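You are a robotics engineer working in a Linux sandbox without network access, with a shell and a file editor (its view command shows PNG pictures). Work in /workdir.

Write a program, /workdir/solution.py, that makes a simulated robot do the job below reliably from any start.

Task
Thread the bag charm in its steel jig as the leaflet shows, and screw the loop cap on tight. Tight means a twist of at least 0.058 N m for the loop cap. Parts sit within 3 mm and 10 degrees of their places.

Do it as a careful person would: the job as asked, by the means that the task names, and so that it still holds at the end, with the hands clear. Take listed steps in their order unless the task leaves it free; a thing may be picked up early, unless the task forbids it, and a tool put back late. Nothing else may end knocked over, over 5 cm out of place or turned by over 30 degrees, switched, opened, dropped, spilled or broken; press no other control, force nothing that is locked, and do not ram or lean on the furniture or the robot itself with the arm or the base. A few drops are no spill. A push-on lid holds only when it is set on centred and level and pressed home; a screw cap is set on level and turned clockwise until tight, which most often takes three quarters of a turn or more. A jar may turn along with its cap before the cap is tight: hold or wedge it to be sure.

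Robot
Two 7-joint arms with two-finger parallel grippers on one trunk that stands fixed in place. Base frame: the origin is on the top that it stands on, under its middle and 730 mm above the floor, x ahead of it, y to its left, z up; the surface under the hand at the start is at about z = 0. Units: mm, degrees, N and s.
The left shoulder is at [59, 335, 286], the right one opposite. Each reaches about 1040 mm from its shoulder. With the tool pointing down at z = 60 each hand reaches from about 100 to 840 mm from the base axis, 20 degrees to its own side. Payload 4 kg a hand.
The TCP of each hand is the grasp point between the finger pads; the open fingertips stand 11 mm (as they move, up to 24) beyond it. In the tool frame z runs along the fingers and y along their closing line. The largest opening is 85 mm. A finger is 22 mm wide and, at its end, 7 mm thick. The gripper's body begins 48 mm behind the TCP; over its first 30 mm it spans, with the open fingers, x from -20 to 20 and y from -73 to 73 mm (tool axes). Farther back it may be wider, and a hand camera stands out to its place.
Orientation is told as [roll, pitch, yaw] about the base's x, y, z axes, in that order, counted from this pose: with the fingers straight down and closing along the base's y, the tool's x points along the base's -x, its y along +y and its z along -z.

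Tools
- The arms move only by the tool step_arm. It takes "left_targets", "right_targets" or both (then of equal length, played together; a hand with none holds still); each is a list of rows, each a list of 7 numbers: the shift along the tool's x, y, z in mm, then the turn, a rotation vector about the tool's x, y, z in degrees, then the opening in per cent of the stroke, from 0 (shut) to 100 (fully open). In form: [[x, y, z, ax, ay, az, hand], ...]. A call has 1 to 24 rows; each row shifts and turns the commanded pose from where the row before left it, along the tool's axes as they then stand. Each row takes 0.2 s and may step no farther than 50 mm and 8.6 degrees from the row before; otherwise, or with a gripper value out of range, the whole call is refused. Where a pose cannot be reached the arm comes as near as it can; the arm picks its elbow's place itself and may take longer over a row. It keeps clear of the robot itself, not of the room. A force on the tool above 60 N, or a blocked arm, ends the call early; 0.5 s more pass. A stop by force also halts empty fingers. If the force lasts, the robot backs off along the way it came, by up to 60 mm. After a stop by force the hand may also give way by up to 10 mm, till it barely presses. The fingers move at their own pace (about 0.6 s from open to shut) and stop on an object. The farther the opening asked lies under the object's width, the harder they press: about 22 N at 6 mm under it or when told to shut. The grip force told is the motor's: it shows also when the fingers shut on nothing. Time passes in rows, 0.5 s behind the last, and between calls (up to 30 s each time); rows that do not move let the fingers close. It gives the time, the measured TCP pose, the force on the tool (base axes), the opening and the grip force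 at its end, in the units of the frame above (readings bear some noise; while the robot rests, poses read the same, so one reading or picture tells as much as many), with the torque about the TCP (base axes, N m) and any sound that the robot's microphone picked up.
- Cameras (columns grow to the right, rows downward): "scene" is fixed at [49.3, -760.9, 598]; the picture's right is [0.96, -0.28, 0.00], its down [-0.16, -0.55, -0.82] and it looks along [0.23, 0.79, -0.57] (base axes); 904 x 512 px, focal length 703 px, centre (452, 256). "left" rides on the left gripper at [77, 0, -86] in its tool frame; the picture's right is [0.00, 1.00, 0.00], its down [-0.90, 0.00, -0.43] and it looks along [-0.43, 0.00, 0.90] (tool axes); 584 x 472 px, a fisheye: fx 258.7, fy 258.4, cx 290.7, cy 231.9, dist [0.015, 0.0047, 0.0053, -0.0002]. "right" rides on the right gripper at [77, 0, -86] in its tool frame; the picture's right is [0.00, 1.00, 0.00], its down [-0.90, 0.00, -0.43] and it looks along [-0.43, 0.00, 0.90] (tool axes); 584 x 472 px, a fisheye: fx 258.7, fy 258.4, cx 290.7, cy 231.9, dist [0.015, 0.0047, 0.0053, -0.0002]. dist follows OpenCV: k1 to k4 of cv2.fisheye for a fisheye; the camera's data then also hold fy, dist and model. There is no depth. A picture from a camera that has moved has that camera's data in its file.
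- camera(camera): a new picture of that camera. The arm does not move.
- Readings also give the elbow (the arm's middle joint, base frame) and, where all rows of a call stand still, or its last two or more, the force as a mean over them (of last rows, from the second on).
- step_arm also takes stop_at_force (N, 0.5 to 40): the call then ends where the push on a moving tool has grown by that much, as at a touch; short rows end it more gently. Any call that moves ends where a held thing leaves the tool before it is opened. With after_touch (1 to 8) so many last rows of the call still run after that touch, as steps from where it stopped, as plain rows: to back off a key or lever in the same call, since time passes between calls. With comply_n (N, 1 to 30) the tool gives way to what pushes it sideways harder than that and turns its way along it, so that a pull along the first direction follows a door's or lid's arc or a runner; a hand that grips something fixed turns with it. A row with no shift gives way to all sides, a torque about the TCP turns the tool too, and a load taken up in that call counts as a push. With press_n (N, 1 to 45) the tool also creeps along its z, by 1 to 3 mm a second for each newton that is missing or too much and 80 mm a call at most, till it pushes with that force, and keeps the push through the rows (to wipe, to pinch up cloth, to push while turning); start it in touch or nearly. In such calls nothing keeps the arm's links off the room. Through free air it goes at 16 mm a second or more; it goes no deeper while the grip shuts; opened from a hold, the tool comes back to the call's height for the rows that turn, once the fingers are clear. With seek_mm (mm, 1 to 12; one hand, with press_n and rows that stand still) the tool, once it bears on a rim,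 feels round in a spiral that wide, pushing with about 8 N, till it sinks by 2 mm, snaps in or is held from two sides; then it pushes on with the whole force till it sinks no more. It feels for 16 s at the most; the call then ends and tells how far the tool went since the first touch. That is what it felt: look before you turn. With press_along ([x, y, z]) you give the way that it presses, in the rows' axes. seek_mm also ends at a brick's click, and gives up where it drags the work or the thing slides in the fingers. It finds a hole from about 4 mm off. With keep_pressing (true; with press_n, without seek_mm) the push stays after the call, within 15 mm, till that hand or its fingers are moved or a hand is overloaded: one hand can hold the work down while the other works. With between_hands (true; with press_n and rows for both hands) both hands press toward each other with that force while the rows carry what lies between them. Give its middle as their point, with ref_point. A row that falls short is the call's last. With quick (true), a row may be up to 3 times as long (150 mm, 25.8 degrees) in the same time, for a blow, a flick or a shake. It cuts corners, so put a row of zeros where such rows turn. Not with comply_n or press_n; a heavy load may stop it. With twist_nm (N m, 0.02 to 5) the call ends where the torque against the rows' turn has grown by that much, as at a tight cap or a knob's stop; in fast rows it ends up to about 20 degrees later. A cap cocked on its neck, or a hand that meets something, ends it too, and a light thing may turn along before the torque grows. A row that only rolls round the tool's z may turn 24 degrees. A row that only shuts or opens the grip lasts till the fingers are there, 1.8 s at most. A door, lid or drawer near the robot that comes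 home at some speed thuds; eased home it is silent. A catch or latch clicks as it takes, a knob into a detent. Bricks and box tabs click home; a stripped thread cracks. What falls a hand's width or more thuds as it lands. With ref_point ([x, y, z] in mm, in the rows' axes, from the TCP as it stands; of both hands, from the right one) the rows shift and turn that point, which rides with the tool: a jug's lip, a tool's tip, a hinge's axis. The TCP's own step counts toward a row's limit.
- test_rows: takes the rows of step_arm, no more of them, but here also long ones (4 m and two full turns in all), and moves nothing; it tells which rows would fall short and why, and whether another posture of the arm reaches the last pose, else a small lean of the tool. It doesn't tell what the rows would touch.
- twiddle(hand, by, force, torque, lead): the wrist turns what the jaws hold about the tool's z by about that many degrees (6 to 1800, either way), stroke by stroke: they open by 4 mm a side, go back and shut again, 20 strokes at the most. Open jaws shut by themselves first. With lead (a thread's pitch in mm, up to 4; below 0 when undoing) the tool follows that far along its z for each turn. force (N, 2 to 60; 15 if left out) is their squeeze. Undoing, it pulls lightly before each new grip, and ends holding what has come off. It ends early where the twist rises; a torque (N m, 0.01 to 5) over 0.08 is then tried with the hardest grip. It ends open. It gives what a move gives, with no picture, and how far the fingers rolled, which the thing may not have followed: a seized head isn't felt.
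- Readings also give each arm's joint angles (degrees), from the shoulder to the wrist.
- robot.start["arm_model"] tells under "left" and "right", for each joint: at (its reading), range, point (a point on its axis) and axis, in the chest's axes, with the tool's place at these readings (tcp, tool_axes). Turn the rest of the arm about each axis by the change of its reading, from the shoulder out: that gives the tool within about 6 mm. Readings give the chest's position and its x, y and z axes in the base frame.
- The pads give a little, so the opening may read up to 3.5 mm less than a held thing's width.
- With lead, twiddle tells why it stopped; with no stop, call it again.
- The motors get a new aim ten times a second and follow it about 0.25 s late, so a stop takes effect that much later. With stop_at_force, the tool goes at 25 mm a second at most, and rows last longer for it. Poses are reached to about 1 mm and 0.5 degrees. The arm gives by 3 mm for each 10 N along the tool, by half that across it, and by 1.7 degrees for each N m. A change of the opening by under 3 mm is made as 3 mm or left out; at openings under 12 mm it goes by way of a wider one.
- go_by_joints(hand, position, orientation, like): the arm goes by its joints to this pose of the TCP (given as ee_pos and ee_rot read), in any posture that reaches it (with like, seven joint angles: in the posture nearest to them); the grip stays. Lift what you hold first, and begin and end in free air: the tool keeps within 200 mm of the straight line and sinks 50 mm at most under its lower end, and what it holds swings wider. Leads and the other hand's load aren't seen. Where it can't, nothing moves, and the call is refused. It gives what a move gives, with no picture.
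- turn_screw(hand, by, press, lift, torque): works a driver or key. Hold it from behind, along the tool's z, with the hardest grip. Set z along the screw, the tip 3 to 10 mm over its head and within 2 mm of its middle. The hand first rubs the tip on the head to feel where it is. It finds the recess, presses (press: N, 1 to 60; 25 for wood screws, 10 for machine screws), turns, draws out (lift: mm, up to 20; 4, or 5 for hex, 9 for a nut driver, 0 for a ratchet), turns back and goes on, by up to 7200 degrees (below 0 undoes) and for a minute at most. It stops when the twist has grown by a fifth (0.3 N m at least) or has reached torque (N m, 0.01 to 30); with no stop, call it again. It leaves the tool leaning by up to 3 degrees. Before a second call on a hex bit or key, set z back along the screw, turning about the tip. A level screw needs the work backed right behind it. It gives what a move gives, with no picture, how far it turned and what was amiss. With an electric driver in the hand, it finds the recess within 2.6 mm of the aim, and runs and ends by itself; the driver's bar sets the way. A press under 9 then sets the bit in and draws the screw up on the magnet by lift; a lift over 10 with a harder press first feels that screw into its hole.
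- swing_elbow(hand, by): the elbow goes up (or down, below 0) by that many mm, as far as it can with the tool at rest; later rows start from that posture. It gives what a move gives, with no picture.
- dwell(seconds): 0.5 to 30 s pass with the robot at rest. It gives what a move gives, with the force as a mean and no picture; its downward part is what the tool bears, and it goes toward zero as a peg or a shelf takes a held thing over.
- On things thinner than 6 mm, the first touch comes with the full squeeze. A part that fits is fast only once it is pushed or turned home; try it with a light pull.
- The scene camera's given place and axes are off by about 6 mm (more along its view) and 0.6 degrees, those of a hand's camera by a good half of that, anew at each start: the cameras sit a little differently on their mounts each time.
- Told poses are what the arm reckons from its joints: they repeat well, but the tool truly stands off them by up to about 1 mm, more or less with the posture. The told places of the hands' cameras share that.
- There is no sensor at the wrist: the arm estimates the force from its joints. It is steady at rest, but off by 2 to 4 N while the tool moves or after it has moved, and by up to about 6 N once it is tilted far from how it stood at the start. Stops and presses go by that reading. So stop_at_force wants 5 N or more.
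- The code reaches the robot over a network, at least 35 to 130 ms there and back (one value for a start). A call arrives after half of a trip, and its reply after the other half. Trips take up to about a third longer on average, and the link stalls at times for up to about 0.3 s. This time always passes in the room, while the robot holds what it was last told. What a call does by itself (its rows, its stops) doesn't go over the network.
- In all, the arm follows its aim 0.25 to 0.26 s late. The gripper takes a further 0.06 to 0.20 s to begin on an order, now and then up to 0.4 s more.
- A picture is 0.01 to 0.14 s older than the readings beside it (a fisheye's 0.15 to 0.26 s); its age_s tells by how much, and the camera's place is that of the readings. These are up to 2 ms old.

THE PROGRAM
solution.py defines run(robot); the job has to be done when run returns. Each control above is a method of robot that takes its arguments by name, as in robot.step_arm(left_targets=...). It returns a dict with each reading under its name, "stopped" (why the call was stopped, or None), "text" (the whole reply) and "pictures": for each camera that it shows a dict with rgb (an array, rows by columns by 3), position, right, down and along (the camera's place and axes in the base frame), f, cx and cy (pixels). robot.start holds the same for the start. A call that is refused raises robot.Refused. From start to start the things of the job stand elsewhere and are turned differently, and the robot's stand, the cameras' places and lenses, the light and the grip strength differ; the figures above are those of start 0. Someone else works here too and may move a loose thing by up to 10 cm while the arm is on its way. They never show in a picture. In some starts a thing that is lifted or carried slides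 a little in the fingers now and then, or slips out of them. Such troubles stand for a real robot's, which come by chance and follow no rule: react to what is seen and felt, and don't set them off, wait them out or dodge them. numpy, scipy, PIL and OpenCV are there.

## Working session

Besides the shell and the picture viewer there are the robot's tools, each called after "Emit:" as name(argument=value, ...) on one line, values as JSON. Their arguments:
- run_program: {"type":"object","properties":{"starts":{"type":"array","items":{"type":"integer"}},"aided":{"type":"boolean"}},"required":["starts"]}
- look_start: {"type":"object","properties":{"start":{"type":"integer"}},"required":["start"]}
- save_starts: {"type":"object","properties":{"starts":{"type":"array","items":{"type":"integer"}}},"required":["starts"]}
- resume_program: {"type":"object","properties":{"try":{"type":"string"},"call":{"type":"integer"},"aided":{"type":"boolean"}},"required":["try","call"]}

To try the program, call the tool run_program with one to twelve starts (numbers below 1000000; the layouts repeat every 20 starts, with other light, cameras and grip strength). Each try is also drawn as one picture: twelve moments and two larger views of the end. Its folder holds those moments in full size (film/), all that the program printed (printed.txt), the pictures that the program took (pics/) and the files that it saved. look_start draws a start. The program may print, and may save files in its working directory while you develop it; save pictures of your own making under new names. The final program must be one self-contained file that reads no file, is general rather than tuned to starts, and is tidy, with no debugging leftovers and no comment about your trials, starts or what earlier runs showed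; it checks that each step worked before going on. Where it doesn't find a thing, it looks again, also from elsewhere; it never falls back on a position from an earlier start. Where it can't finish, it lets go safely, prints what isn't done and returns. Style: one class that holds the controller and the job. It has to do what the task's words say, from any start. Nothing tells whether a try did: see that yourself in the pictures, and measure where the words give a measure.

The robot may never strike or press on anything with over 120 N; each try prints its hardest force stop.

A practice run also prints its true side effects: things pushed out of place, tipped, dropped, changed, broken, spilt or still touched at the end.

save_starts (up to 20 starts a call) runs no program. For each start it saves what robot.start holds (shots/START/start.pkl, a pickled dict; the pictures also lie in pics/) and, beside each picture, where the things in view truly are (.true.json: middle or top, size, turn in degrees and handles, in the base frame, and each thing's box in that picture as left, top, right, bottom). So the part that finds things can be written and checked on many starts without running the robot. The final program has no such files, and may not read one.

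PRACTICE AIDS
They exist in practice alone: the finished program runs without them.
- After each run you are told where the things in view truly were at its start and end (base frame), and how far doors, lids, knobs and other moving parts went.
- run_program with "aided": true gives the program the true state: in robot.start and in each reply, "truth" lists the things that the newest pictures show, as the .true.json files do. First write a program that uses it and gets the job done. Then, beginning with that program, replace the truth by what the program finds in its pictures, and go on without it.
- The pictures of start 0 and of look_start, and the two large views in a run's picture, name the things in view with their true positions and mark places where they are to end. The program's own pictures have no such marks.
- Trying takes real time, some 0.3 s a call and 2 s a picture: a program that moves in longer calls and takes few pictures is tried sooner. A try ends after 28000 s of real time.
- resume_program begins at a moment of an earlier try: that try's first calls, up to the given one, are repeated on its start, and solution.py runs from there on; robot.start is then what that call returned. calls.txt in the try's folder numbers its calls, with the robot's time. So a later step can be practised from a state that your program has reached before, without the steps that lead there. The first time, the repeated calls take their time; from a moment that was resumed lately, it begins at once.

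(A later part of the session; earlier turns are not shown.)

```bash
cd /workdir && cat src/40_job.py
```

```text
    # ------------------------------------------------------------------ the job

    def __init__(self, robot):
        self.robot, self.state = robot, robot.start
        self.random = np.random.default_rng(0)
        self.read_arms()
        self.aim = {hand: self.pose(hand) for hand in HANDS}
        self.opening = dict.fromkeys(HANDS, STROKE)
        self.load = dict.fromkeys(HANDS, EMPTY)
        self.lens = dict.fromkeys(HANDS, np.zeros(6))
        self.trail = dict.fromkeys(HANDS, ())
        self.equations, self.table_hue, self.last_seen, self.done = {}, {}, {}, []
        self.board = self.jig = self.bar = self.leaflet = self.map = None

    def survey(self):
        """Finds the board, the leaflet and the jig, fits both cameras and maps the loose parts."""
        for hand in HANDS:
            self.park(hand)
        views = [self.snap(hand) for hand in HANDS]
        self.board = next(filter(None, map(self.find_board, views)), None)
        for hand in HANDS:
            if not self.board:
                views += self.look(hand, 290 * X, Z, 480)
                self.board = self.find_board(views[-1])
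        if not self.board:
            raise Lost("the work board is nowhere to be seen")
        self.find_leaflet(views)
        self.bar = self.bar_in_holder()
        views += self.look_around()
        own = {hand: [view for view in views if view.hand == hand] for hand in HANDS}
        for hand in HANDS:
            self.calibrate(hand, own[hand])
        x, y, yaw = np.mean([self.lens[hand][6:9] for hand in HANDS], 0)
        self.board = Record(pos=np.array([x, y, 0]), axes=turn(Z, yaw))
        self.jig = self.refit("jig", views[2:], Record(pos=self.on_board(JIG_AT), axes=self.board.axes),
                              [2 * X, 2 * Y], [3 * Z])
        if self.jig.mark < 0.8:
            raise Lost("the jig is not on the work board")
        self.lay_out_map()
        for hand in HANDS:
            self.learn_table(hand, own[hand])
        for view in views:
            self.remember(view)

    def bar_in_holder(self):
        return Record(pos=self.on_board(HOLDER_AT + BOARD[2] * Z), axes=self.board.axes)

    def sight_bar(self, hand, pos, axes):
        """Pictures from both sides of a tool pose; the tool ends at that pose."""
        views = []
        for side in (1, -1):
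            reaches = np.array([65.0, 45.0, 25.0, 0.0])
            self.travel(hand, *self.easiest(hand, pos + side * np.outer(reaches, axes[:, 1]), [axes] * 4, -reaches / 10))
            views.append(self.snap(hand))
        self.travel(hand, pos, axes)
        return views

    def fit_bar(self, views, foot):
        return self.refit("rod", views, Record(pos=foot, axes=self.jig.axes), [0.1 * X, 0.1 * Y], [0.6 * X, 0.8 * Y])

    def fit_jig(self, views):
        found = self.refit("jig", views, self.jig, [0.7 * X, 0.7 * Y], [Z])
        if found.mark > 1.1:
            self.jig = found

    def keep_hold(self, hand):
        if self.gap(hand) < 1.5:
            raise Failed("the part has slipped from the fingers")

    def peck(self, hand, name, held, place, sinks):
        """Lowers a held part until it meets its mate, which should be when its middle is at the place. Gives how far
        the tool was off its aim, or None if the part has sunk in by one of the given depths. The camera cannot tell
        how far along its line of sight a part sits in the fingers, but the height of a miss does."""
        axes = self.aim[hand][1]
        pos = place - axes @ held.pos
        self.slide(hand, np.array([*pos[:2], min(self.aim[hand][0][2], pos[2] + 11)]), step=5)
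        self.slide(hand, pos - 11 * Z, step=1, stop_at_force=6)
        self.keep_hold(hand)
        off = self.pose(hand)[0] - pos
        if sinks and sinks[0] < -off[2] < sinks[1]:
            return None
        sight = axes @ unit(LENS - self.bulk(name, held)) if abs(off[2]) > 2 else Z
        early = off[2] if off[2] > -8 else 0.0
        held.pos = held.pos - early * np.array([*sight[:2] / max(sight[2], 0.7), 1]) @ axes
        self.slide(hand, pos + (5 + max(early, 0)) * Z, step=5)
        return off * (1, 1, 0)

    def feel_in(self, hand, name, held, place, tries):
        """Tries a held part on its mate at the likeliest spots round a place. Tells whether it has sunk in."""
        play, sinks = {BAR: (0.8, (7, 20)), CAP: (1.3, (3, 8))}.get(name, (1.3, (7, 20)))
        level = frame(Z, np.cross(self.aim[hand][1][:, 1], Z))
        offsets = play / 3 * np.stack(np.meshgrid(*[np.arange(-12, 13)] * 2, 0), -1)[:, :, 0]
        chance, lag = (1 + (((offsets @ level)[..., :2] / (1.2, 0.9)) ** 2).sum(-1)) ** -2, 0
        for _ in range(tries):
            aim = offsets.reshape(-1, 3)[ndimage.gaussian_filter(chance, 1.7, mode="constant").argmax()] - lag
            off = self.peck(hand, name, held, place + aim, sinks)
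            if off is None:
                return True
            chance *= 1 - 0.95 * np.exp(-(np.linalg.norm(offsets - aim - off, axis=-1) / play) ** 4)
            lag = (lag + off) / 2
        return False

    def take_up(self, hand, name, held, height):
        """Lifts the part that the fingers have shut on."""
        self.load[hand] = np.array([(*held.pos + held.axes @ point, 12) for point in self.spine(name)])
        self.shift(hand, height * Z, step=8)
        self.keep_hold(hand)

    def draw_bar(self):
        """Takes the bar from its holder by the tip. Gives the hand and the bar's pose in the tool."""
        foot, grip = self.bar_in_holder().pos, (BAR_LENGTH - 6) * Z
        places = [base + grip + lift * Z for base in (foot, self.jig.pos + SLOT_FLOOR * Z) for lift in (0, 50)]
        hand, axes = min(product(HANDS, self.board.axes @ turn(Z, np.array([90.0, -90.0])) @ DOWN),
                         key=lambda way: self.rate_poses(way[0], places, [way[1]] * 4, 30, with_bar=False).sum())
        self.park(self.other(hand))
        self.set_grip(hand, 40)
        self.bar = bar = self.fit_bar(self.sight_bar(hand, places[1], axes), foot)
        if bar.mark > 0.7 and self.slide(hand, foot + bar.axes @ grip * (0, 1, 1), stop_at_force=8):
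            self.set_grip(hand, 0)
        if not 1.5 < self.gap(hand) < 6:
            self.bar = None
            raise Failed("it does not stand in its holder")
        plumb = frame(bar.axes[:, 2] * (0, 1, 1), self.board.axes[:, 0])
        held = Record(pos=(bar.pos + BAR_LENGTH / 2 * plumb[:, 2] - self.pose(hand)[0]) @ axes * (1, 0, 1),
                      axes=axes.T @ plumb)
        self.take_up(hand, BAR, held, 45)
        self.bar = None
        return hand, held

    def nudge(self, name, thing):
        hand, stroke = self.plan_nudge(name, thing)
        self.set_grip(hand, 3)
        self.travel(hand, stroke.pos + 30 * Z, stroke.axes)
        self.shift(hand, -12 * Z)
        if self.slide(hand, stroke.pos, step=3, stop_at_force=6):
            self.shift(hand, stroke.way, step=2, stop_at_force=6)
        self.shift(hand, 40 * Z)
        self.forget(self.bulk(name, thing))
        self.note_place(hand, name, self.bulk(name, thing) + 0.7 * stroke.way)

    def note_place(self, hand, name, place):
        """Enters a part that has just been moved in the map."""
        self.last_seen[name] = place
        self.forget(place)
        self.set_grip(hand, STROKE)
        self.remember(self.snap(hand))

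    def pick(self, name, thing, grasp):
        """Takes up a loose part. Gives its pose in the tool."""
        hand, axes = grasp.hand, grasp.axes
        self.set_grip(hand, grasp.gap)
        self.travel(hand, grasp.pos - 30 * axes[:, 2], axes)
        view = self.snap(hand)
        seen = self.refit(name, [view], thing, [0.5 * X, 0.5 * Y], [1.5 * Z], behind_fingers=False)
        if seen.mark < 0.75 * PARTS[name].contrast or np.linalg.norm(seen.pos - thing.pos) > 3:
            self.remember(view)
            raise Failed("it no longer lies where it was seen")
        goal = seen.pos - axes @ grasp.seat
        self.slide(hand, goal - 20 * axes[:, 2])
        self.slide(hand, goal, step=3, stop_at_force=8)
        if np.linalg.norm(self.pose(hand)[0] - goal) > 2.5:
            raise Failed("something is in the way of the fingers")
        self.set_grip(hand, 0)
        if not -3.5 < self.gap(hand) - grasp.width < 2:
            raise Failed("the fingers have not closed on it squarely")
        pos, axes = self.pose(hand)
        held = Record(pos=(seen.pos - pos) @ axes * (1, 0, 1), axes=grasp.axes.T @ thing.axes)
        self.take_up(hand, name, held, 25)
        self.forget(self.bulk(name, seen))
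        return held

    def fit_held(self, name, views, held):
        """Corrects how a part sits in the fingers, as far as pictures from that hand tell."""
        pos, axes = views[0].tool
        views = [Record(**{**vars(views[0]), "tones": view.tones}) for view in views]
        across = axes @ unit(np.cross(Y, LENS - self.bulk(name, held)))
        shape = PARTS[name].shape
        turns = 4 * axes.T if shape == "ball" else [{"bar": 1.0, "cap": 0.3}.get(shape, 2.5) * axes[:, 1]]
        guess = Record(pos=pos + axes @ held.pos, axes=axes @ held.axes)
        found = self.refit(name, views, guess, [1.3 * across], turns, behind_fingers=name == BAR)
        if (found.mark < 1.1 * PARTS[name].contrast or np.linalg.norm(found.pos - guess.pos) > 6.5
                or found.axes[:, 2] @ guess.axes[:, 2] < np.cos(np.radians(15))):
            raise Failed("it has shifted in the fingers")
        held.pos, held.axes = (found.pos - pos) @ axes, axes.T @ found.axes

    def set_down(self, hand, name, held):
        pos, axes = self.plan_set_down(hand, name, held)
        self.travel(hand, pos + 25 * Z, axes)
        self.keep_hold(hand)
        self.slide(hand, pos, step=3, stop_at_force=6)
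        self.let_go(hand)
        self.note_place(hand, name, pos + axes @ self.bulk(name, held))

    def let_go(self, hand):
        """Opens the fingers and draws them back."""
        self.set_grip(hand, min(self.gap(hand) + 14, STROKE))
        self.load[hand] = EMPTY
        self.shift(hand, -35 * self.aim[hand][1][:, 2])

    def find_mate(self, name, views):
        """The jig's slot for the bar, the bar's tip for any other part."""
        self.fit_jig(views)
        if name == BAR:
            return self.jig.pos + JIG_TOP * Z
        bar = self.fit_bar(views, self.jig.pos + SLOT_FLOOR * Z)
        if bar.mark < 0.6:
            raise Failed("the bar's tip is not to be seen")
        return bar.pos + BAR_LENGTH * bar.axes[:, 2]

    def insert(self, hand, name, held):
        """Sets a held part on the bar's tip, or the bar in the slot, looking anew after a few misses."""
        part, axes = PARTS[name], self.best_delivery(hand, name, held)[1]
        high = self.jig.pos + ((JIG_TOP if name == BAR else SLOT_FLOOR + BAR_LENGTH) + part.height / 2 + 25) * Z
        for tries in (1, 4, 12):
            views = self.sight_bar(hand, high - axes @ held.pos, axes)
            self.keep_hold(hand)
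            mate = self.find_mate(name, views)
            self.fit_held(name, views, held)
            hole = axes @ held.axes[:, 2]
            slant = np.degrees(np.cross(hole * np.sign(hole[2]), Z))
            if np.linalg.norm(slant) > {"ball": 6, "bar": 1.5}.get(part.shape, 10):
                axes = turn(slant, 1.0) @ axes
                self.slide(hand, high - axes @ held.pos, axes)
            place = mate + part.height / 2 * (axes @ held.axes[:, 2] if name == BAR else Z)
            if name == CAP and tries == 1:
                # The cap sinks in so little that the height of a sure miss has to be felt first.
                self.peck(hand, name, held, place + 4.5 * unit(axes[:, 1] * (1, 1, 0)), None)
            elif self.feel_in(hand, name, held, place, tries):
                return
            self.shift(hand, 20 * Z)
        raise Failed("it does not go in")

    def deliver(self, hand, name, held):
        """Takes a held part down to its seat, as far as the hand can follow, and lets it go."""
        self.insert(hand, name, held)
        part, (pos, axes) = PARTS[name], self.aim[hand]
        upright, height = -axes[2, 2], (pos + axes @ held.pos)[2]
        place = self.seat_on_bar(name) + (1 + 7 * np.hypot(*axes[:2, 2])) * Z
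        if name != BAR:
            place[2] = max(place[2], SLOT_FLOOR + BAR_LENGTH - (held.pos[2] - PALM - 3) / upright)
        place[2] = height if name == CAP else min(place[2], height)
        for _ in range(3):
            if self.slide(hand, place - axes @ held.pos, step=4, stop_at_force=8):
                break
        self.set_grip(hand, max(part.width + 14, 28))
        self.load[hand] = EMPTY
        self.slide(hand, np.array([*self.aim[hand][0][:2], SLOT_FLOOR + BAR_LENGTH + 38 + 20 * upright]))

    def seated(self, hand, name):
        """Whether a part is seen at its seat, from one side or another."""
        guess = Record(pos=self.seat_on_bar(name) + 3 * (name == CAP) * Z, axes=self.jig.axes)
        turns = {BAR: [X, Y], CAP: [40 * Z]}.get(name, [5 * Z])
        for aside in (0.5, 1.5, -0.5):
            views = self.look(hand, guess.pos, unit((-0.6, aside * SIDE[hand], 1)), 200)
            if views:
                found = self.refit(name, views, guess, [0.8 * X, 0.8 * Y, 0.3 * Z], turns, behind_fingers=False)
                if self.shows(name, views, found) and np.linalg.norm(found.pos - guess.pos) < guess.pos[2] / 22:
                    return True
        return False

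    def fetch(self, name, mishaps):
        """Takes up a loose part and gives the hand and the part's pose in the tool, or pushes it out of a tight spot."""
        thing, hand = self.locate(name)
        grasp = self.plan_pick(name, thing, [hand], mishaps)
        if grasp.cost > 3 or mishaps:
            self.park(hand)
            grasp = self.plan_pick(name, thing, HANDS, mishaps)
        if np.isinf(grasp.cost) or mishaps > 2 and self.random.random() < 0.4:
            self.nudge(name, thing)
            return None, None
        return grasp.hand, self.pick(name, thing, grasp)

    def advance(self, name, mishaps):
        """Takes a part a step on: out of a tight spot, onto another side, or to its seat."""
        hand, held = self.draw_bar() if name == BAR and self.bar else self.fetch(name, mishaps)
        if not held:
            return
        if self.best_delivery(hand, name, held)[0] > self.detour(name, held):
            self.set_down(hand, name, held)
            return
        try:
            self.deliver(hand, name, held)
        except Failed:
            if self.gap(hand) > 1.5:
                self.set_down(hand, name, held)
                raise
            if np.linalg.norm((self.pose(hand)[0] - self.jig.pos)[:2]) > 35:
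                self.bar = self.bar or self.bar_in_holder()
                raise
            self.let_go(hand)
        self.bar = Record(pos=self.jig.pos + SLOT_FLOOR * Z, axes=self.jig.axes)
        if not self.seated(hand, name):
            self.bar = None if name == BAR else self.bar
            raise Failed("it is not in its place")
        self.done.append(name)

    def thread(self, name):
        """Puts the next part in its place, trying anew after each mishap."""
        mishaps = 0
        for _ in range(16):
            try:
                self.advance(name, mishaps)
            except Failed as mishap:
                print(f"{name}: {mishap}")
                mishaps += 1
                self.clear_hands()
                self.renew_map()
            if name in self.done:
                return
        raise Failed(f"the {name} could not be threaded")

    def clear_hands(self):
        for hand in HANDS:
            if self.pose(hand)[0][2] < 200:
                self.let_go(hand)
            self.load[hand] = EMPTY

    def hold_jig(self, hand):
        """Presses the jig's plate straight down with shut fingers, from the hand's own side."""
        axes = np.array([turn(Z, swing * SIDE[hand]) @ turn(Y, lean) @ turn(Z, roll) @ DOWN
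                         for swing in range(30, 130, 10) for lean, roll in ((62.0, 0.0), (50.0, 90.0), (50.0, 270.0))])
        pos = self.jig.pos + self.jig.axes @ (15, 27 * SIDE[hand], PLATE_TOP + 9) - PAD_END * axes[:, :, 2]
        cost = self.rate_poses(hand, pos - 5 * Z, axes, 0, fingers=False) + 2 * abs(axes[:, 2, 1])
        self.set_grip(hand, 3)
        self.travel(hand, *self.easiest(hand, pos + 18 * Z, axes, cost))
        self.shift(hand, -8 * Z, step=2)
        free = self.feel(hand)[:3]
        self.shift(hand, -18 * Z, step=1, stop_at_force=6)
        for _ in range(8):
            excess = self.feel(hand)[:3] - free - 15 * Z
            if np.linalg.norm(excess * (1, 1, 0.5)) < 1.5:
                break
            self.shift(hand, 0.3 * excess, step=1)
        if excess[2] < -8:
            raise Failed("the fingers have not met the jig")

    def over_cap(self, hand, loop_yaw, swing):
        """Takes the open fingers to both sides of the cap, from where the wrist can turn clockwise by the swing."""
        above = [self.jig.pos + (CAP_GRIP + 40) * Z] * 2
        axes = self.jig.axes @ turn(Z, loop_yaw + np.array([0, 180.0])) @ DOWN
        midway = self.postures(hand, above, axes)[0][:, 6] + SIDE[hand] * swing / 2
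        self.set_grip(hand, 40)
        pos, axes = self.easiest(hand, above, axes, abs(midway) / 10)
        self.travel(hand, pos, axes)
        return axes

    def see_cap(self, views):
        """The yaw of the cap's loop against the jig, and how far the cap leans off the jig's middle."""
        guess = Record(pos=self.jig.pos + (SLOT_FLOOR + BAR_LENGTH - 0.5) * Z, axes=self.jig.axes)
        cap = self.refit(CAP, views, guess, [2 * X, 2 * Y, 0.3 * Z], [40 * Z], count=5000, behind_fingers=False)
        if cap.mark < 0.7:
            raise Failed("the cap is not on the bar")
        return heading(cap.axes[:, 0] @ self.jig.axes), (cap.pos - self.jig.pos) * (1, 1, 0)

    def spin_cap(self, hand):
        """Runs the cap down its thread by its body, until it resists or no longer follows the fingers."""
        axes, grip, last = self.over_cap(hand, 90, 135), self.jig.pos + CAP_GRIP * Z, None
        self.slide(hand, grip, step=4, stop_at_force=8)
        for stroke in range(20):
            self.state = self.robot.twiddle(hand=hand, by=135, lead=PITCH, torque=0.07)
            resists = "twist" in (self.state["stopped"] or "")
            self.hop(hand, grip, axes, self.postures(hand, grip, axes)[0][0])
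            yaw = self.see_cap([self.snap(hand)])[0] if resists or stroke >= 10 else None
            if None not in (yaw, last) and abs((yaw - last + 90) % 180 - 90) < 15 or resists and stroke >= 10:
                self.shift(hand, 40 * Z)
                return
            last = yaw
        raise Failed("the cap does not take its thread")

    def twist_cap(self, hand):
        """Gives the cap its last twist by the loop, if it can be in line with the tag, while the jig is held."""
        yaw = self.see_cap(self.sight_bar(hand, *self.aim[hand]))[0]
        self.park(hand)
        self.hold_jig(self.other(hand))
        axes = self.over_cap(hand, yaw, 90)
        self.fit_jig([self.snap(hand)])
        loop = self.jig.pos + LOOP_GRIP * Z
        self.slide(hand, loop, step=4, stop_at_force=8)
        self.set_grip(hand, 0)
        if not 2 < self.gap(hand) < 9:
            raise Failed("the fingers have missed the cap's loop")
        slack, thickness = self.feel(hand)[5], self.gap(hand)
        in_line = (yaw - 88) % 180
        for angle in np.arange(in_line if 38 < in_line < 80 else 45, 100, 9):
            self.slide(hand, loop, turn(Z, -angle) @ axes)
            if self.feel(hand)[5] - slack > TIGHT or self.gap(hand) > thickness + 0.35:
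                break
        else:
            raise Failed("the cap does not get tight")
        self.slide(hand, loop, turn(Z, 4 - angle) @ axes)
        self.let_go(hand)
        self.shift(self.other(hand), 20 * Z)

    def tighten_cap(self, hand):
        for _ in range(3):
            try:
                self.park(self.other(hand))
                self.spin_cap(hand)
                self.twist_cap(hand)
                return
            except Failed as mishap:
                print(f"{CAP}: {mishap}")
                self.clear_hands()
        raise Failed("the cap could not be tightened")

    def straighten_bar(self, hand):
        """The tag has play in its slot: sets the bar upright by shutting the fingers round the cap."""
        self.park(hand)
        self.park(self.other(hand))
        self.over_cap(hand, 90, 0)
        for _ in range(4):
            views = self.sight_bar(hand, *self.aim[hand])
            self.fit_jig(views)
            lean = self.see_cap(views)[1]
            if np.linalg.norm(lean) < 1.8:
                return
            self.over_cap(hand, 90 * (abs(lean[0]) > abs(lean[1])), 0)
            self.slide(hand, self.jig.pos + CAP_GRIP * Z - 0.15 * np.clip(lean, -5, 5), step=4, stop_at_force=8)
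            self.set_grip(hand, PARTS[CAP].width + 1)
            self.let_go(hand)

    def work(self):
        try:
            self.survey()
            for name in PARTS:
                self.thread(name)
            hand = "left" if self.jig.pos[1] > 0 else "right"
            self.tighten_cap(hand)
            with suppress(Failed):
                self.straighten_bar(hand)
            print("The charm is threaded and its cap is tight.")
        except (Failed, Lost, self.robot.Refused) as problem:
            print(f"Not done: {problem}. In place: {', '.join(self.done) or 'nothing'}.")
            self.clear_hands()
        for hand in sorted(HANDS, key=lambda hand: -self.pose(hand)[0][2]):
            with suppress(Failed):
                self.park(hand)
```

```bash
cd /workdir && cat src/22_find.py src/50_run.py && cat src/dev.py && cat o2.py && cat mk_exp.py
```

```text
    # ------------------------------------------------------------------ finding things

    def find_board(self, view):
        """The dark rectangle of the board's size in a picture, or None."""
        cell = 2.5
        grid = np.stack(np.meshgrid(np.arange(40, 700, cell), np.arange(-500, 500, cell), BOARD[2]), -1)[:, :, 0]
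        pixels = self.project(view, grid)
        light, seen = self.sample(view.tones, pixels)[..., 0], self.sample(view.clear, pixels) > 0.9
        best, least = None, 45.0
        for darker in (0.3, 0.45, 0.6, 0.8):
            dark = np.uint8(seen & (light < np.percentile(light[seen], 60) - darker))
            dark = cv2.morphologyEx(dark, cv2.MORPH_OPEN, np.ones((9, 9)))
            for outline in cv2.findContours(dark, cv2.RETR_EXTERNAL, cv2.CHAIN_APPROX_SIMPLE)[0]:
                middle, size, yaw = cv2.minAreaRect(outline)
                yaw = (yaw + 90 * (size[0] > size[1]) + 90) % 180 - 90
                misfit = abs(np.sort(size) * cell - 2 * BOARD[:2]).sum()
                if misfit < least:
                    best, least = Record(pos=np.array([*grid[0, 0, :2] + cell * np.array(middle), 0]),
                                         axes=turn(Z, yaw)), misfit
        return best

    def find_leaflet(self, views):
        """The leaning plane behind the board on which the pictures agree best."""
        sheet = np.stack(np.meshgrid(0.0, np.arange(-170, 170, 2.5), np.arange(15, 200, 2.5)), -1)[:, 0]

        def agreement(leaflet):
            prints = []
            for view in views:
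                pixels = self.project(view, leaflet.pos + sheet @ leaflet.axes.T)
                detail = ndimage.gaussian_laplace(self.sample(view.tones, pixels)[..., 0], 2.5)
                prints.append(np.tanh(100 * detail) * ndimage.minimum_filter(self.sample(view.clear, pixels), 15))
            return (np.sum(prints, 0) ** 2).sum() - np.square(prints).sum()

        self.leaflet = max((Record(pos=self.board.pos + self.board.axes[:, 0] * x,
                                   axes=self.board.axes @ turn(Z, yaw) @ turn(Y, 26.5))
                            for x in range(125, 200, 4) for yaw in np.arange(-12, 12.1, 2)), key=agreement)

    def lay_out_map(self):
        """A grid on the table and the board, over all the room where parts may lie."""
        local = np.stack(np.meshgrid(np.arange(-420, 260, CELL), np.arange(-500, 500, CELL), 0.0), -1)[:, :, 0]
        grid = self.board.pos + local @ self.board.axes.T
        grid[..., 2] = self.floor(grid)
        self.map = Record(grid=grid, seen=0.0, marks=dict.fromkeys(HUES, 0.0))

    def learn_table(self, hand, views):
        """Takes the table's hue in a hand's pictures as that camera's white."""
        grid = self.map.grid
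        table = grid[(grid[..., 2] == 0) & (np.linalg.norm(grid - self.board.pos, axis=-1) < 260)][None, ::5]
        hues = [self.sample(view.tones, pixels)[self.sample(view.clear, pixels) > 0.9]
                for view in views for pixels in [self.project(view, table)]]
        self.table_hue[hand] = np.median(np.concatenate(hues), 0)[1:]

    def likeness(self, colour, hand, tones):
        """How near the tones come to a colour, from zero to one."""
        hue, hues = np.array(HUES[colour]), tones[..., 1:] - self.table_hue[hand]
        if colour == "aluminium":
            return np.exp(-(np.linalg.norm(hues - hue, axis=-1) / 0.13) ** 4)
        strength = np.clip(hues @ hue / (hue @ hue), 0.8, 1.2)
        off = np.linalg.norm(hues - strength[..., None] * hue, axis=-1) / (0.04 + 0.12 * np.linalg.norm(hue))
        return np.exp(-off ** 2)

    def remember(self, view):
        """Enters a picture in the map: blobs of each colour, and for grey parts their dark hole."""
        grid = self.map.grid
        pixels, sight = self.project(view, grid + 11 * Z), view.eye - grid
        tones, weight = self.sample(view.tones, pixels), ndimage.minimum_filter(self.sample(view.clear, pixels), 7)
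        weight *= np.minimum(250 ** 2 * sight[..., 2] / np.linalg.norm(sight, axis=-1) ** 3, 1) ** 2
        self.map.seen += weight * (1 - self.map.seen / 2)
        for colour, marks in self.map.marks.items():
            if colour == "aluminium":
                light = self.sample(view.tones, self.project(view, grid + 13 * Z))[..., 0]
                lines = np.ones((1, 5)), np.ones((5, 1)), np.eye(5), np.eye(5)[::-1]
                around = np.min([cv2.morphologyEx(light, cv2.MORPH_CLOSE, np.uint8(line)) for line in lines], 0)
                alike = cv2.GaussianBlur(np.minimum(around - light, 0.4), (0, 0), 1.2) / 0.2
                alike *= self.likeness(colour, view.hand, cv2.blur(tones, (7, 7)))
            else:
                alike = self.likeness(colour, view.hand, tones)
                alike = 1.5 * (cv2.GaussianBlur(alike, (0, 0), 2) - cv2.GaussianBlur(alike, (0, 0), 7))
            self.map.marks[colour] = marks + weight * (np.sqrt(np.maximum(alike, 0)) - marks / 2)

    def fade_map(self, kept):
        self.map.seen *= kept
        for marks in self.map.marks.values():
            marks *= kept

    def forget(self, place):
        """Clears the map where a part has been taken up or laid down."""
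        self.fade_map(np.linalg.norm((self.map.grid - place)[..., :2], axis=-1) > 18)

    def renew_map(self):
        self.fade_map(0.1)
        for view in self.look_around():
            self.remember(view)

    def spots(self, colour):
        """The places where the map shows a loose part of a colour, the likeliest first."""
        marks = (self.map.marks[colour] / (self.map.seen + 0.05)) ** 2
        peaks = (marks == ndimage.maximum_filter(marks, 11)) & (marks > 0.05)
        places, marks = self.map.grid[peaks] + 8 * Z, marks[peaks]
        behind = (places - self.leaflet.pos) @ frame(Z, self.leaflet.axes[:, 0])
        marks *= (places[:, 0] > -20) & ((behind[:, 0] < 0) | (abs(behind[:, 1]) > 270))
        marks *= self.distances(places, self.fixtures()).min(1) > 0
        fittings = [(self.jig.pos, (34, 44), 0.15), (self.on_board(HOLDER_AT), (14, 23), 0.15)]
        for middle, reach, share in fittings + [(self.on_board((x, y, 0)), (4, 4), 0.3) for x, y in PINS]:
            marks *= np.where((abs((places - middle) @ self.board.axes)[:, :2] < reach).all(1), share, 1)
        return [Record(pos=places[i], mark=marks[i]) for i in np.argsort(-marks) if marks[i] > 0.05]

    def look_around(self):
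        """Pictures of the whole work area by both hands, from different heights and sides."""
        return [view for hand in HANDS for x, y, distance, (ahead, aside) in (
                    (50, 200, 320, (1, 0)), (-40, 240, 250, (0, -1)), (-50, 0, 230, (0, 1)), (-150, 150, 310, (-1, 0)))
                for view in self.look(hand, self.on_board((x, y * SIDE[hand], 0)), Z, distance,
                                      (ahead, aside * SIDE[hand], 0))]

    def look_closely(self, hand, place):
        """Pictures of a place from three sides, which also go into the map and the lens's fit."""
        self.set_grip(hand, STROKE)
        first = self.random.uniform(-15, 15) + 180 * (place[0] > 250)
        views = [view for way in turn(Z, first + np.array([-120, 0, 120]))
                 for view in self.look(hand, place, way @ (0.6, 0, 0.8), 150)]
        for view in views:
            self.refine_lens(hand, [view])
            self.remember(view)
        return views

    def shows(self, name, views, found):
        """Whether a fitted outline is plain to see, and filled with the part's colour."""
        inside = self.bulk(name, found) + 5 * Rotation.create_group("I").apply(unit((1, 0.3, 0.1)))[None]
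        alike = [self.likeness(PARTS[name].colour, view.hand, self.sample(view.tones, self.project(view, inside)))
                 for view in views]
        found.alike = np.mean(alike)
        return found.mark > 0.85 * PARTS[name].contrast and np.mean(alike) > 0.1

    def likeliest_place(self, name, least, tried):
        """The best spot on the map for a part that has not been tried yet, or None."""
        def promise(spot):
            known = {other for other, place in self.last_seen.items() if np.linalg.norm(spot.pos - place) < 15}
            return spot.mark * (3 if name in known else 1 if known.isdisjoint(LOOK_ALIKES.get(name, [])) else 0.3)

        spots = [spot for spot in self.spots(PARTS[name].colour)
                 if promise(spot) > least and all(np.linalg.norm(spot.pos - place) > 10 for place in tried)]
        return max(spots, key=promise).pos if spots else None

    def locate(self, name):
        """The pose of a loose part, and the hand that has seen it."""
        for least in (0.25, 0.12, 0.05):
            tried = []
            while len(tried) < 6 and (place := self.likeliest_place(name, least, tried)) is not None:
                tried.append(place)
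                hand = "left" if place[1] > 0 else "right"
                views = self.look_closely(hand, place)
                near = [spot.pos for spot in self.spots(PARTS[name].colour) if np.linalg.norm(spot.pos - place) < 15]
                if near and len(views) > 1:
                    fits = {kind: self.fit_part(kind, views, near[0]) for kind in [name] + LOOK_ALIKES.get(name, [])}
                    kind = max(fits, key=lambda kind: fits[kind].mark / PARTS[kind].contrast)
                    if self.shows(kind, views, fits[kind]):
                        self.last_seen[kind] = self.bulk(kind, fits[kind])
                        if kind == name:
                            return fits[kind], hand
            self.renew_map()
        raise Lost(f"the {name} is nowhere to be seen")


def run(robot):
    CharmJob(robot).work()


import contextlib, pickle, time, traceback


class Spy:
    def __init__(self, robot):
        self.r = robot; self.start = robot.start; self.Refused = robot.Refused; self.T = {}; self.n = 0; self.fresh = set()
        self.upd(robot.start); self.last = robot.start; self.cpu = time.process_time()

    def why(self, kw):
        j, h = self.job, kw['hand']; q0 = j.joints(h); g = j.gap(h)
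        B = j.arm_balls(h, np.linspace(q0, kw['like'], 60), np.concatenate([j.hand_balls(g), j.finger_balls(g)])); c = j.clearance(h, B)
        return 'stand %.0f column %.0f %.0f other %.0f' % (c[:, :6].min(), *c[:, -3:].min(0)) + ' %s %s %s' % (h, q0.round(), np.round(kw['like']))

    def upd(self, r):
        self.fresh = {t['name'] for t in r.get('truth') or []}
        for t in r.get('truth') or []: self.T[t['name']] = t

    def __getattr__(self, k):
        def call(**kw):
            cpu = time.process_time() - self.cpu
            try: r = getattr(self.r, k)(**kw)
            except self.Refused as e: print('   REFUSED', self.n, self.why(kw)); raise
            self.n += 1; self.upd(r)
            if k == 'go_by_joints':
                key = kw['hand'] + '_joint angles'; dq = abs(np.subtract(r[key], self.last[key])).max(); dt = r['time_s'] - self.last['time_s'] - cpu
                if dt > dq / 20 + 1.9: print('   SLOW', self.n, '%.0f deg %.1f s' % (dq, dt), 'cpu %.1f' % cpu, self.why(kw))
            if 'left_joint angles' in r: self.last = r; self.cpu = time.process_time()
            if k == 'camera': self.pic = r
            st = r.get('stopped')
            if st and 'as much as was asked' not in st: print('   STOP', self.n, k, st[:120])
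            if r.get('heard'): print('   HEARD', self.n, r['heard'])
            if k == 'twiddle' and st: print('   twiddle', self.n, [l for l in r['text'].splitlines() if not l.startswith(('left', 'right', 'chest', 'time'))], r[kw['hand'] + '_joint angles'])
            return r
        return call


class Dev(CharmJob):
    KEEP = True

    def log(self, *a):
        print('%d %.0f' % (self.robot.n, self.state['time_s']), *a)

    def tr(self, name):
        t = self.robot.T.get(name)
        if not t: return None, ''
        c = np.array(t['centre']); y = np.radians(t['yaw'])
        if name == CAP and t['tilt'] < 45: c = c - 6 * Z
        return c, '%sT yaw %d tilt %d' % ('' if name in self.robot.fresh else 'old', t['yaw'], t['tilt'])

    def desc(self, name, f):
        c, s = self.tr(name)
        if name == CAP and c is not None and abs(f.axes[2, 2]) < 0.7: c = c - 6 * f.axes[:, 2]
        return '%s m %.2f tilt %.0f yaw %.0f err %s %s' % (f.pos, getattr(f, 'mark', 0), np.degrees(np.arccos(np.clip(f.axes[2, 2], -1, 1))), heading(f.axes[:, 0]), None if c is None else f.pos - c, s)

    def snap(self, hand):
        v = super().snap(hand); v.n = self.robot.n
        if self.KEEP:
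            r = self.robot.pic; d = dict(r['pictures'][hand]); d['truth'] = r.get('truth'); d['cam'] = hand
            d['tag'] = [f.name for f in traceback.extract_stack() if f.name not in ('snap', 'look', '<listcomp>', 'wrapped')][-1]
            d['last'] = {k: x for k, x in self.state.items() if k not in ('pictures', 'truth')}
            d['job'] = {k: (vars(x) if isinstance(x, Record) else x) for k, x in vars(self).items() if k in ('lens', 'board', 'jig', 'bar', 'leaflet', 'table_hue', 'done', 'equations', 'aim', 'opening')}
            d['rgb'] = cv2.imencode('.png', np.asarray(d['rgb']))[1]
            pickle.dump(d, open(f'p{v.n:04d}_{d["tag"]}.pkl', 'wb'))
        return v

    def survey(self):
        super().survey(); self.log('survey board', self.board.pos, 'jig', self.jig.pos, '%.2f' % self.jig.mark, [self.lens[h][6:8] for h in HANDS])

    def fit_part(self, name, views, near):
        f = super().fit_part(name, views, near); self.log('  fit', name, [v.n for v in views], self.desc(name, f)); return f

    def shows(self, name, views, found):
        ok = super().shows(name, views, found)
        self.log('  shows', traceback.extract_stack()[-2].name, ok, 'col %.2f' % found.alike, self.desc(name, found) if len(views) == 1 or not ok else ''); return ok

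    def fit_bar(self, views, foot):
        f = super().fit_bar(views, foot); c, s = self.tr(BAR)
        self.log('  bar tip', (f.axes[:, 2] * 127)[:2], 'm %.2f' % f.mark, 'jig', self.jig.pos[:2], '%.1f' % heading(self.jig.axes[:, 0]), '%.2f' % self.jig.mark, c, s); return f

    def plan_pick(self, *a):
        t = time.time(); g = super().plan_pick(*a)
        self.log('  plan %.1f' % g.cost, *((g.hand, 'seat', g.seat, 'z', g.axes[:, 2], 'gap', g.gap) if np.isfinite(g.cost) else ()), '%.1fs' % (time.time() - t)); return g

    def fit_held(self, name, views, held):
        if self.KEEP: pickle.dump((name, [v.n for v in views], vars(held)), open(f'h{views[0].n:04d}.pkl', 'wb'))
        real, held = held, Record(**vars(held))
        try: return super().fit_held(name, views, real)
        finally:
            c, s = self.tr(name); p, A = self.pose(views[0].hand); p0, A0 = views[0].tool; f = self.lastfit
            self.log('  held', held.pos, '->', (f.pos - p0) @ A0, 'turn', Rotation.from_matrix(A0.T @ f.axes @ held.axes.T).as_rotvec(degrees=True), 'm %.2f' % f.mark, 'true', None if c is None else (c - p) @ A, s)

    def nudge(self, name, thing):
        super().nudge(name, thing); self.log('  NUDGE', thing.pos, self.tr(name))

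    def insert(self, hand, name, held):
        self.pecks = []
        try: return super().insert(hand, name, held)
        finally: self.log('  pecks', *self.pecks)

    peck_at = None

    def peck(self, hand, name, held, place, sinks):
        self.peck_at = self.mate * (1, 1, 0) + place * Z - self.aim[hand][1] @ held.pos
        try: return super().peck(hand, name, held, place, sinks)
        finally: self.peck_at = None

    def find_mate(self, *a):
        self.mate = super().find_mate(*a); return self.mate

    def keep_hold(self, hand):
        if self.peck_at is not None: self.pecks.append(self.pose(hand)[0] - self.peck_at)
        super().keep_hold(hand)

    def set_down(self, hand, name, *a):
        super().set_down(hand, name, *a); self.log('  SETDOWN', self.tr(name), self.aim[hand][1][:, 2])

    def see_cap(self, views):
        r = super().see_cap(views); self.log('  cap yaw %.0f lean %s' % r, self.tr(CAP), 'jig', self.jig.pos, self.tr('beading jig')); return r

    def refit(self, name, views, *a, **k):
        f = self.lastfit = super().refit(name, views, *a, **k)
        if traceback.extract_stack()[-2].name == 'pick': self.log('  hover', self.desc(name, f))
        return f

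    def feel(self, hand):
        r = super().feel(hand); self.log('  feel', hand, r[:3], r[5], self.gap(hand), self.pose(hand)[0]); return r

    def thread(self, name):
        self.log('==', name); super().thread(name)

    def tighten_cap(self, hand):
        self.log('== tighten', self.tr(CAP)); super().tighten_cap(hand); self.log('tight', self.tr(CAP))


def run(robot):
    np.set_printoptions(precision=1, suppress=True, linewidth=250)
    with open('log.txt', 'w', buffering=1) as f, contextlib.redirect_stdout(f):
        j = Dev(Spy(robot)); j.robot.job = j; t = time.process_time()
        try: j.work()
        except Exception: traceback.print_exc(file=f)
        j.log('END cpu %.0f' % (time.process_time() - t))
import os,glob,pickle,numpy as np,cv2,sys,time
np.set_printoptions(precision=2,suppress=True,linewidth=220)
open('/workdir/_off.py','w').write(''.join(open(f).read() for f in sorted(glob.glob('/workdir/src/[0-4]*.py'))))
from _off import *
from cam import tile
class Replay:
    start=pickle.load(open('/workdir/shots/0/start.pkl','rb'))
    def dwell(s,seconds): return s.d['last']
    def camera(s,camera): return {'pictures':{camera:s.d}}
def files(run,pat='*'): return sorted(glob.glob(f'/workdir/runs/{run}/p[0-9]*_{pat}.pkl'))
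def num(f): return int(os.path.basename(f)[1:5])
def at(run,n):
    return [f for f in files(run) if num(f)<=n][-1]
def view(j,f):
    d=pickle.load(open(f,'rb')); d['rgb']=cv2.imdecode(d['rgb'],1); j.robot.d=d
    v=j.snap(d['cam']); v.tag=d['tag']; v.rgb=d['rgb'][...,::-1].copy(); v.T={t['name']:t for t in d['truth'] or []}; v.n=num(f); v.d=d; return v
def job(run,n):
    j=CharmJob(Replay()); d=pickle.load(open(at(run,n),'rb'))
    for k,x in d['job'].items(): setattr(j,k,Record(**x) if k in ('board','jig','bar','leaflet') and x else x)
    j.state=d['last']
    if 'threaded' in d['job']: j.done=[BAR]+j.threaded
    if j.jig:
        j.lay_out_map(); j.remember(view(j,at(run,n)))
    return j
def get(run,*ns):
    j=job(run,ns[-1]); return j,[view(j,at(run,n)) for n in ns]
def crop(j,v,at,size=60,k=4,name=None,f=None):
    m=j.project(v,np.asarray(at,float)); u,w=int(m[0])-size//2,int(m[1])-size//2
    im=cv2.getRectSubPix(v.rgb,(size,size),(u+size/2-.5,w+size/2-.5)); im=cv2.resize((255*(im/255)**.75).astype(np.uint8),None,fx=k,fy=k,interpolation=cv2.INTER_CUBIC)
    if f is not None:
        o=j.outline(name); s=unit((v.eye-f.pos-f.axes@o[:,:3].mean(0))@f.axes); e,wt=j.evidence(o,v,f.pos[None],f.axes[None],behind_fingers=False)
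        P=f.pos+(o[:,:3]+unit(np.cross(o[:,3:6],s))*o[:,12:13])@f.axes.T
        for q,a in zip((j.project(v,P)-[u,w]+.5)*k-.5,wt[0]):
            if a>0.3 and 0<=q.min() and q.max()<size*k-1: im[int(round(q[1])),int(round(q[0]))]=(0,255,0)
    cv2.putText(im,str(v.n),(2,12),0,0.45,(0,255,255))
    return im
import sys,glob,pickle,base64
run,call=sys.argv[1],int(sys.argv[2])
fs=[f for f in sorted(glob.glob(f'runs/{run}/p[0-9]*.pkl')) if int(f.split('/p')[-1][:4])<=call]
d=pickle.load(open(fs[-1],'rb'))['job']
src=''.join(open(f).read() for f in sorted(glob.glob('src/[0-4]*.py')))+open('src/dev.py').read()+'\n'+open('src/am.py').read()
src+=f'''
STATE={base64.b64encode(pickle.dumps(d))!r}
def run(robot):
    import base64
    np.set_printoptions(precision=1, suppress=True, linewidth=250)
    with open('log.txt','w',buffering=1) as f, contextlib.redirect_stdout(f):
        robot.start=dict(robot.dwell(seconds=0.5)); robot.start['arm_model']=AM
        j=Dev(Spy(robot)); j.robot.job=j; j.robot.n={call}+1
        for k,x in pickle.loads(base64.b64decode(STATE)).items():
            if k not in ('aim','opening'): setattr(j,k,Record(**x) if k in ('board','jig','bar','leaflet') and x else x)
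        j.opening={{h:(0.0 if j.state[h+'_grasp_force']>8 else min(j.gap(h),STROKE)) for h in HANDS}}
        j.lay_out_map()
        try: exp(j,j.robot)
        except Exception: traceback.print_exc(file=f)
def show(j,tag,h=None):
    T=j.robot.T
    j.log(tag,*[(n[:4],T[n]['centre'],T[n]['yaw'],T[n]['tilt']) for n in ('beading jig','charm bar','loop cap') if n in j.robot.fresh],*((j.pose(h)[0],j.state[h+'_ft_force'],j.state[h+'_ft_torque'][2],j.joints(h).round()) if h else ()))
'''+sys.stdin.read()
open('solution.py','w').write(src)
```

```bash
cd /workdir && cat src/20_sight.py; ls runs/ | tail -30; ls runs/026* | head -40
```

```text
    # ------------------------------------------------------------------ cameras

    def snap(self, hand):
        """A picture by a hand's camera at rest, as lightness and two hues, with all that places it."""
        self.state = self.robot.dwell(seconds=0.5)
        picture = self.robot.camera(camera=hand)["pictures"][hand]
        rgb = cv2.GaussianBlur(np.asarray(picture["rgb"], np.float32), (0, 0), 0.6)
        tones = np.log(rgb + 6) @ np.float32([[1 / 3, 1, 0], [1 / 3, -1, 1], [1 / 3, 0, -1]])
        view = Record(hand=hand, tones=tones, eye=np.array(picture["position"]), tool=self.pose(hand),
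                      axes=np.stack([picture[key] for key in ("right", "down", "along")], 1), gap=self.gap(hand),
                      focal=np.array([picture["f"], picture["fy"]]), bend=np.array(picture["dist"]),
                      centre=np.array([picture["cx"], picture["cy"]]))
        view.clear = self.clear_pixels(view)
        return view

    def look(self, hand, target, toward, distance, camera_side=(0, 0, 0)):
        """A picture of a target from about the given direction, in a list that is empty if out of reach."""
        self.park(self.other(hand))
        aside, options = frame(toward, (0.6, 0.8, 0.01)), []
        for off, around in [(0, 0)] + [(off, around) for off in (12, 26) for around in range(0, 360, 60)]:
            sight = -aside @ turn(Z, around) @ turn(Y, off) @ Z
            rolled = frame(sight, (0.6, 0.8, 0.01)) @ turn(Z, np.arange(0, 360, 30.0))
            for slant in (-8.0, 8.0, 24.0):
                for farther in (1.0, 1.35):
                    for axes in rolled @ turn(Y, slant):
                        cost = off / 12 + 5 * farther + 3 * axes[2, 2] - 3 * axes[:, 0] @ camera_side
                        options.append((target - sight * distance * farther - axes @ LENS, axes, cost))
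        try:
            self.travel(hand, *self.easiest(hand, *map(np.array, zip(*options))))
        except OutOfReach:
            return []
        return [self.snap(hand)]

    def clear_pixels(self, view):
        """One where a picture shows the room, zero on the lens's rim and on the hand's own fingers."""
        clear = np.zeros(view.tones.shape[:2], np.float32)
        cv2.circle(clear, (clear.shape[1] // 2, clear.shape[0] // 2), clear.shape[1] // 2 - 8, 1, -1)
        half, end = view.gap / 2, self.finger_end(view.gap)
        sections = [(11.5, half - 0.5, half + 8, end), (11.5, half - 0.5, half + 8, end - 10),
                    (11.5, half - 0.5, half + 20, end - 14), (14, half - 0.5, half + 36, end - 38),
                    (20, half / 2 - 2, half + 45, end - 52), (20, 0, 85, PALM - 20), (45, 0, 85, PALM - 40)]
        blocks = list(zip(sections, sections[1:])) + [((24, 0, 45, PALM + 3), sections[-1])]
        for side in (1, -1):
            for block in blocks:
                corners = np.array([(x, side * y, z) for w, *ys, z in block for x in (w, -w) for y in ys])
                pixels = self.project(view, view.tool[0] + corners @ view.tool[1].T)
                cv2.fillConvexPoly(clear, cv2.convexHull(np.int32(pixels.round())), 0)
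        return clear

    def project(self, view, points, lens=None):
        """The pixels that show points of the base frame."""
        lens = self.lens[view.hand] if lens is None else lens
        local = (points - view.eye - view.axes @ lens[:3]) @ (view.axes @ turn(lens[3:6], 1.0))
        aside = np.sqrt(local[..., 0] ** 2 + local[..., 1] ** 2) + 1e-9
        angle = np.minimum(np.arctan2(aside, local[..., 2]), 1.6)
        spread = angle * np.polyval([*view.bend[::-1], 1], angle ** 2)
        return view.centre + view.focal * local[..., :2] * (spread / aside)[..., None]

    @staticmethod
    def sample(image, pixels):
        return cv2.remap(image, np.float32(pixels), None, cv2.INTER_LINEAR)

    def known_edges(self, view, board):
        """Short pieces of the board's and the fingers' outlines, each with the dark side on its left."""
        x, y, yaw, growth = board
        axes, lines = turn(Z, yaw), []
        corners = (BOARD + (growth, growth, 0)) * [(1, -1, 1), (1, 1, 1), (-1, 1, 1), (-1, -1, 1)]
        eye = (view.eye - self.board.pos) @ self.board.axes
        for first, last in zip(corners, np.roll(corners, -1, 0)):
            outward = unit(np.cross(last - first, Z))
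            if eye @ outward < BOARD @ abs(outward) + 10:
                lines.append(np.linspace(first, last, 50)[1:-1] @ axes.T + (x, y, 0))
        half, end = view.gap / 2, self.finger_end(view.gap)
        for first, last in (((11, half + 1, end - 3.8), (11, half + 6, end - 3.8)),
                            ((-7, half + 0.1, end), (4, half + 0.1, end)),
                            ((-11, half, end - 24), (-11, half, end - 6))):
            for side in (1, -1):
                lines.append(view.tool[0] + np.linspace(first, last, 4)[::side] * (1, side, 1) @ view.tool[1].T)
        return np.concatenate([np.stack([line[:-1], line[1:]], 1) for line in lines])

    def edge_equations(self, view, values, reach):
        """What the known edges in a picture say of the lens and the board, as normal equations."""
        def drawn(values):
            return self.project(view, self.known_edges(view, values[6:]), values)

        ends = drawn(values)
        middles, normals = ends.mean(1), unit(ends[:, 1] - ends[:, 0])[:, ::-1] * (-1, 1)
        steps = np.arange(-reach, reach, 0.1)
        across = np.exp(self.sample(view.tones, middles[:, None] + steps[:, None] * normals[:, None])[..., 0])
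        rise = ndimage.gaussian_filter1d(across, 6, order=1)
        offsets = steps[rise.argmax(1)]
        good = (rise.max(1) > 0.8) & (self.sample(view.clear, [middles + (reach + 3) * normals])[0] > 0.9)
        slopes = np.transpose([((drawn(values + step).mean(1) - middles) * normals).sum(1) * 100
                               for step in np.eye(10) / 100])
        on_finger = (np.arange(len(ends)) >= len(ends) - 18)[:, None]
        pose_error = np.hstack([slopes[:, :6] * ~on_finger * (0.4, 0.4, 0.4, 0.08, 0.08, 0.08),
                                slopes[:, :3] * on_finger * 0.25])
        noise = np.where(good, 0.1 + reach / 20 + offsets ** 2, 1e9)
        weighted = np.linalg.solve(np.diag(noise) + pose_error @ pose_error.T, slopes).T
        return weighted @ np.column_stack([slopes, offsets + slopes @ values])

    def calibrate(self, hand, views):
        """Finds how a hand's camera truly sits, and where the board is, from edges of known shape."""
        guess = np.array([0] * 6 + [*self.board.pos[:2], heading(self.board.axes[:, 0]), -0.3])
        trust = np.array([4, 4, 8, 0.3, 0.3, 0.3, 15, 15, 3, 0.2]) ** -2.0
        self.lens[hand] = guess
        for reach in (22, 22, 14, 14, 8, 8, 5, 4, 3, 3):
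            self.equations[hand] = np.column_stack([np.diag(trust), trust * guess])
            self.refine_lens(hand, views, reach)

    def refine_lens(self, hand, views, reach=4):
        self.equations[hand] += sum(self.edge_equations(view, self.lens[hand], reach) for view in views)
        self.lens[hand] = np.linalg.solve(self.equations[hand][:, :-1], self.equations[hand][:, -1])
021_start18
021_start19
022_start1
022_start10
022_start14
022_start16
022_start17
022_start18
022_start19
022_start4
022_start5
022_start7
023_start17
024_start11
024_start12
024_start13
024_start17
024_start3
024_start8
025_start19
026_start20
026_start22
026_start23
026_start26
026_start28
026_start29
026_start31
026_start32
026_start33
026_start37
runs/026_start20:
calls.txt
film
film.png
h0045.pkl
h0079.pkl
h0118.pkl
h0151.pkl
h0199.pkl
h0236.pkl
h0273.pkl
h0340.pkl
h0352.pkl
log.txt
p0004_survey.pkl
p0006_survey.pkl
p0009_look_around.pkl
p0012_look_around.pkl
p0015_look_around.pkl
p0018_look_around.pkl
p0022_look_around.pkl
p0025_look_around.pkl
p0028_look_around.pkl
p0031_look_around.pkl
p0035_sight_bar.pkl
p0038_sight_bar.pkl
p0045_sight_bar.pkl
p0048_sight_bar.pkl
p0057_seated.pkl
p0062_look_closely.pkl
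p0065_look_closely.pkl
p0068_look_closely.pkl
p0072_pick.pkl
p0079_sight_bar.pkl
p0082_sight_bar.pkl
p0092_seated.pkl
p0098_look_closely.pkl
p0102_look_closely.pkl
p0105_look_closely.pkl
p0110_pick.pkl
```

```bash
cd /workdir && sed -n 178,194p runs/026_start26/calls.txt | cut -c1-330; ls runs/026_start26/ | grep -E 'p01[789]'; echo; sed -n 224,240p runs/026_start37/calls.txt | cut -c1-330; ls runs/026_start37/ | grep -E 'p02[234]'
```

```text
178 399.1 s camera
179 402.8 s go_by_joints
180 403.9 s dwell
181 403.9 s camera
182 412.4 s go_by_joints
183 413.5 s dwell
184 413.5 s camera
185 416.3 s step_arm
186 420.7 s go_by_joints
187 426.4 s go_by_joints
188 427.9 s go_by_joints
189 428.9 s dwell
190 429.0 s camera
191 430.2 s go_by_joints
192 433.3 s go_by_joints
193 434.4 s dwell
194 434.4 s camera
p0173_seated.pkl
p0178_look_closely.pkl
p0181_look_closely.pkl
p0184_look_closely.pkl
p0190_look_closely.pkl
p0194_look_closely.pkl
p0197_look_closely.pkl

224 507.6 s go_by_joints
225 508.7 s dwell
226 508.8 s camera
227 511.0 s go_by_joints
228 515.2 s go_by_joints
229 517.1 s go_by_joints
230 518.2 s dwell
231 518.2 s camera
232 521.5 s step_arm
233 533.6 s go_by_joints
234 535.1 s go_by_joints
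235 536.1 s dwell
236 536.2 s camera
237 537.1 s step_arm
238 538.2 s step_arm
239 540.2 s step_arm
240 541.6 s step_arm
p0222_look_closely.pkl
p0226_look_closely.pkl
p0231_look_closely.pkl
p0236_pick.pkl
p0245_look_around.pkl
p0248_look_around.pkl
```

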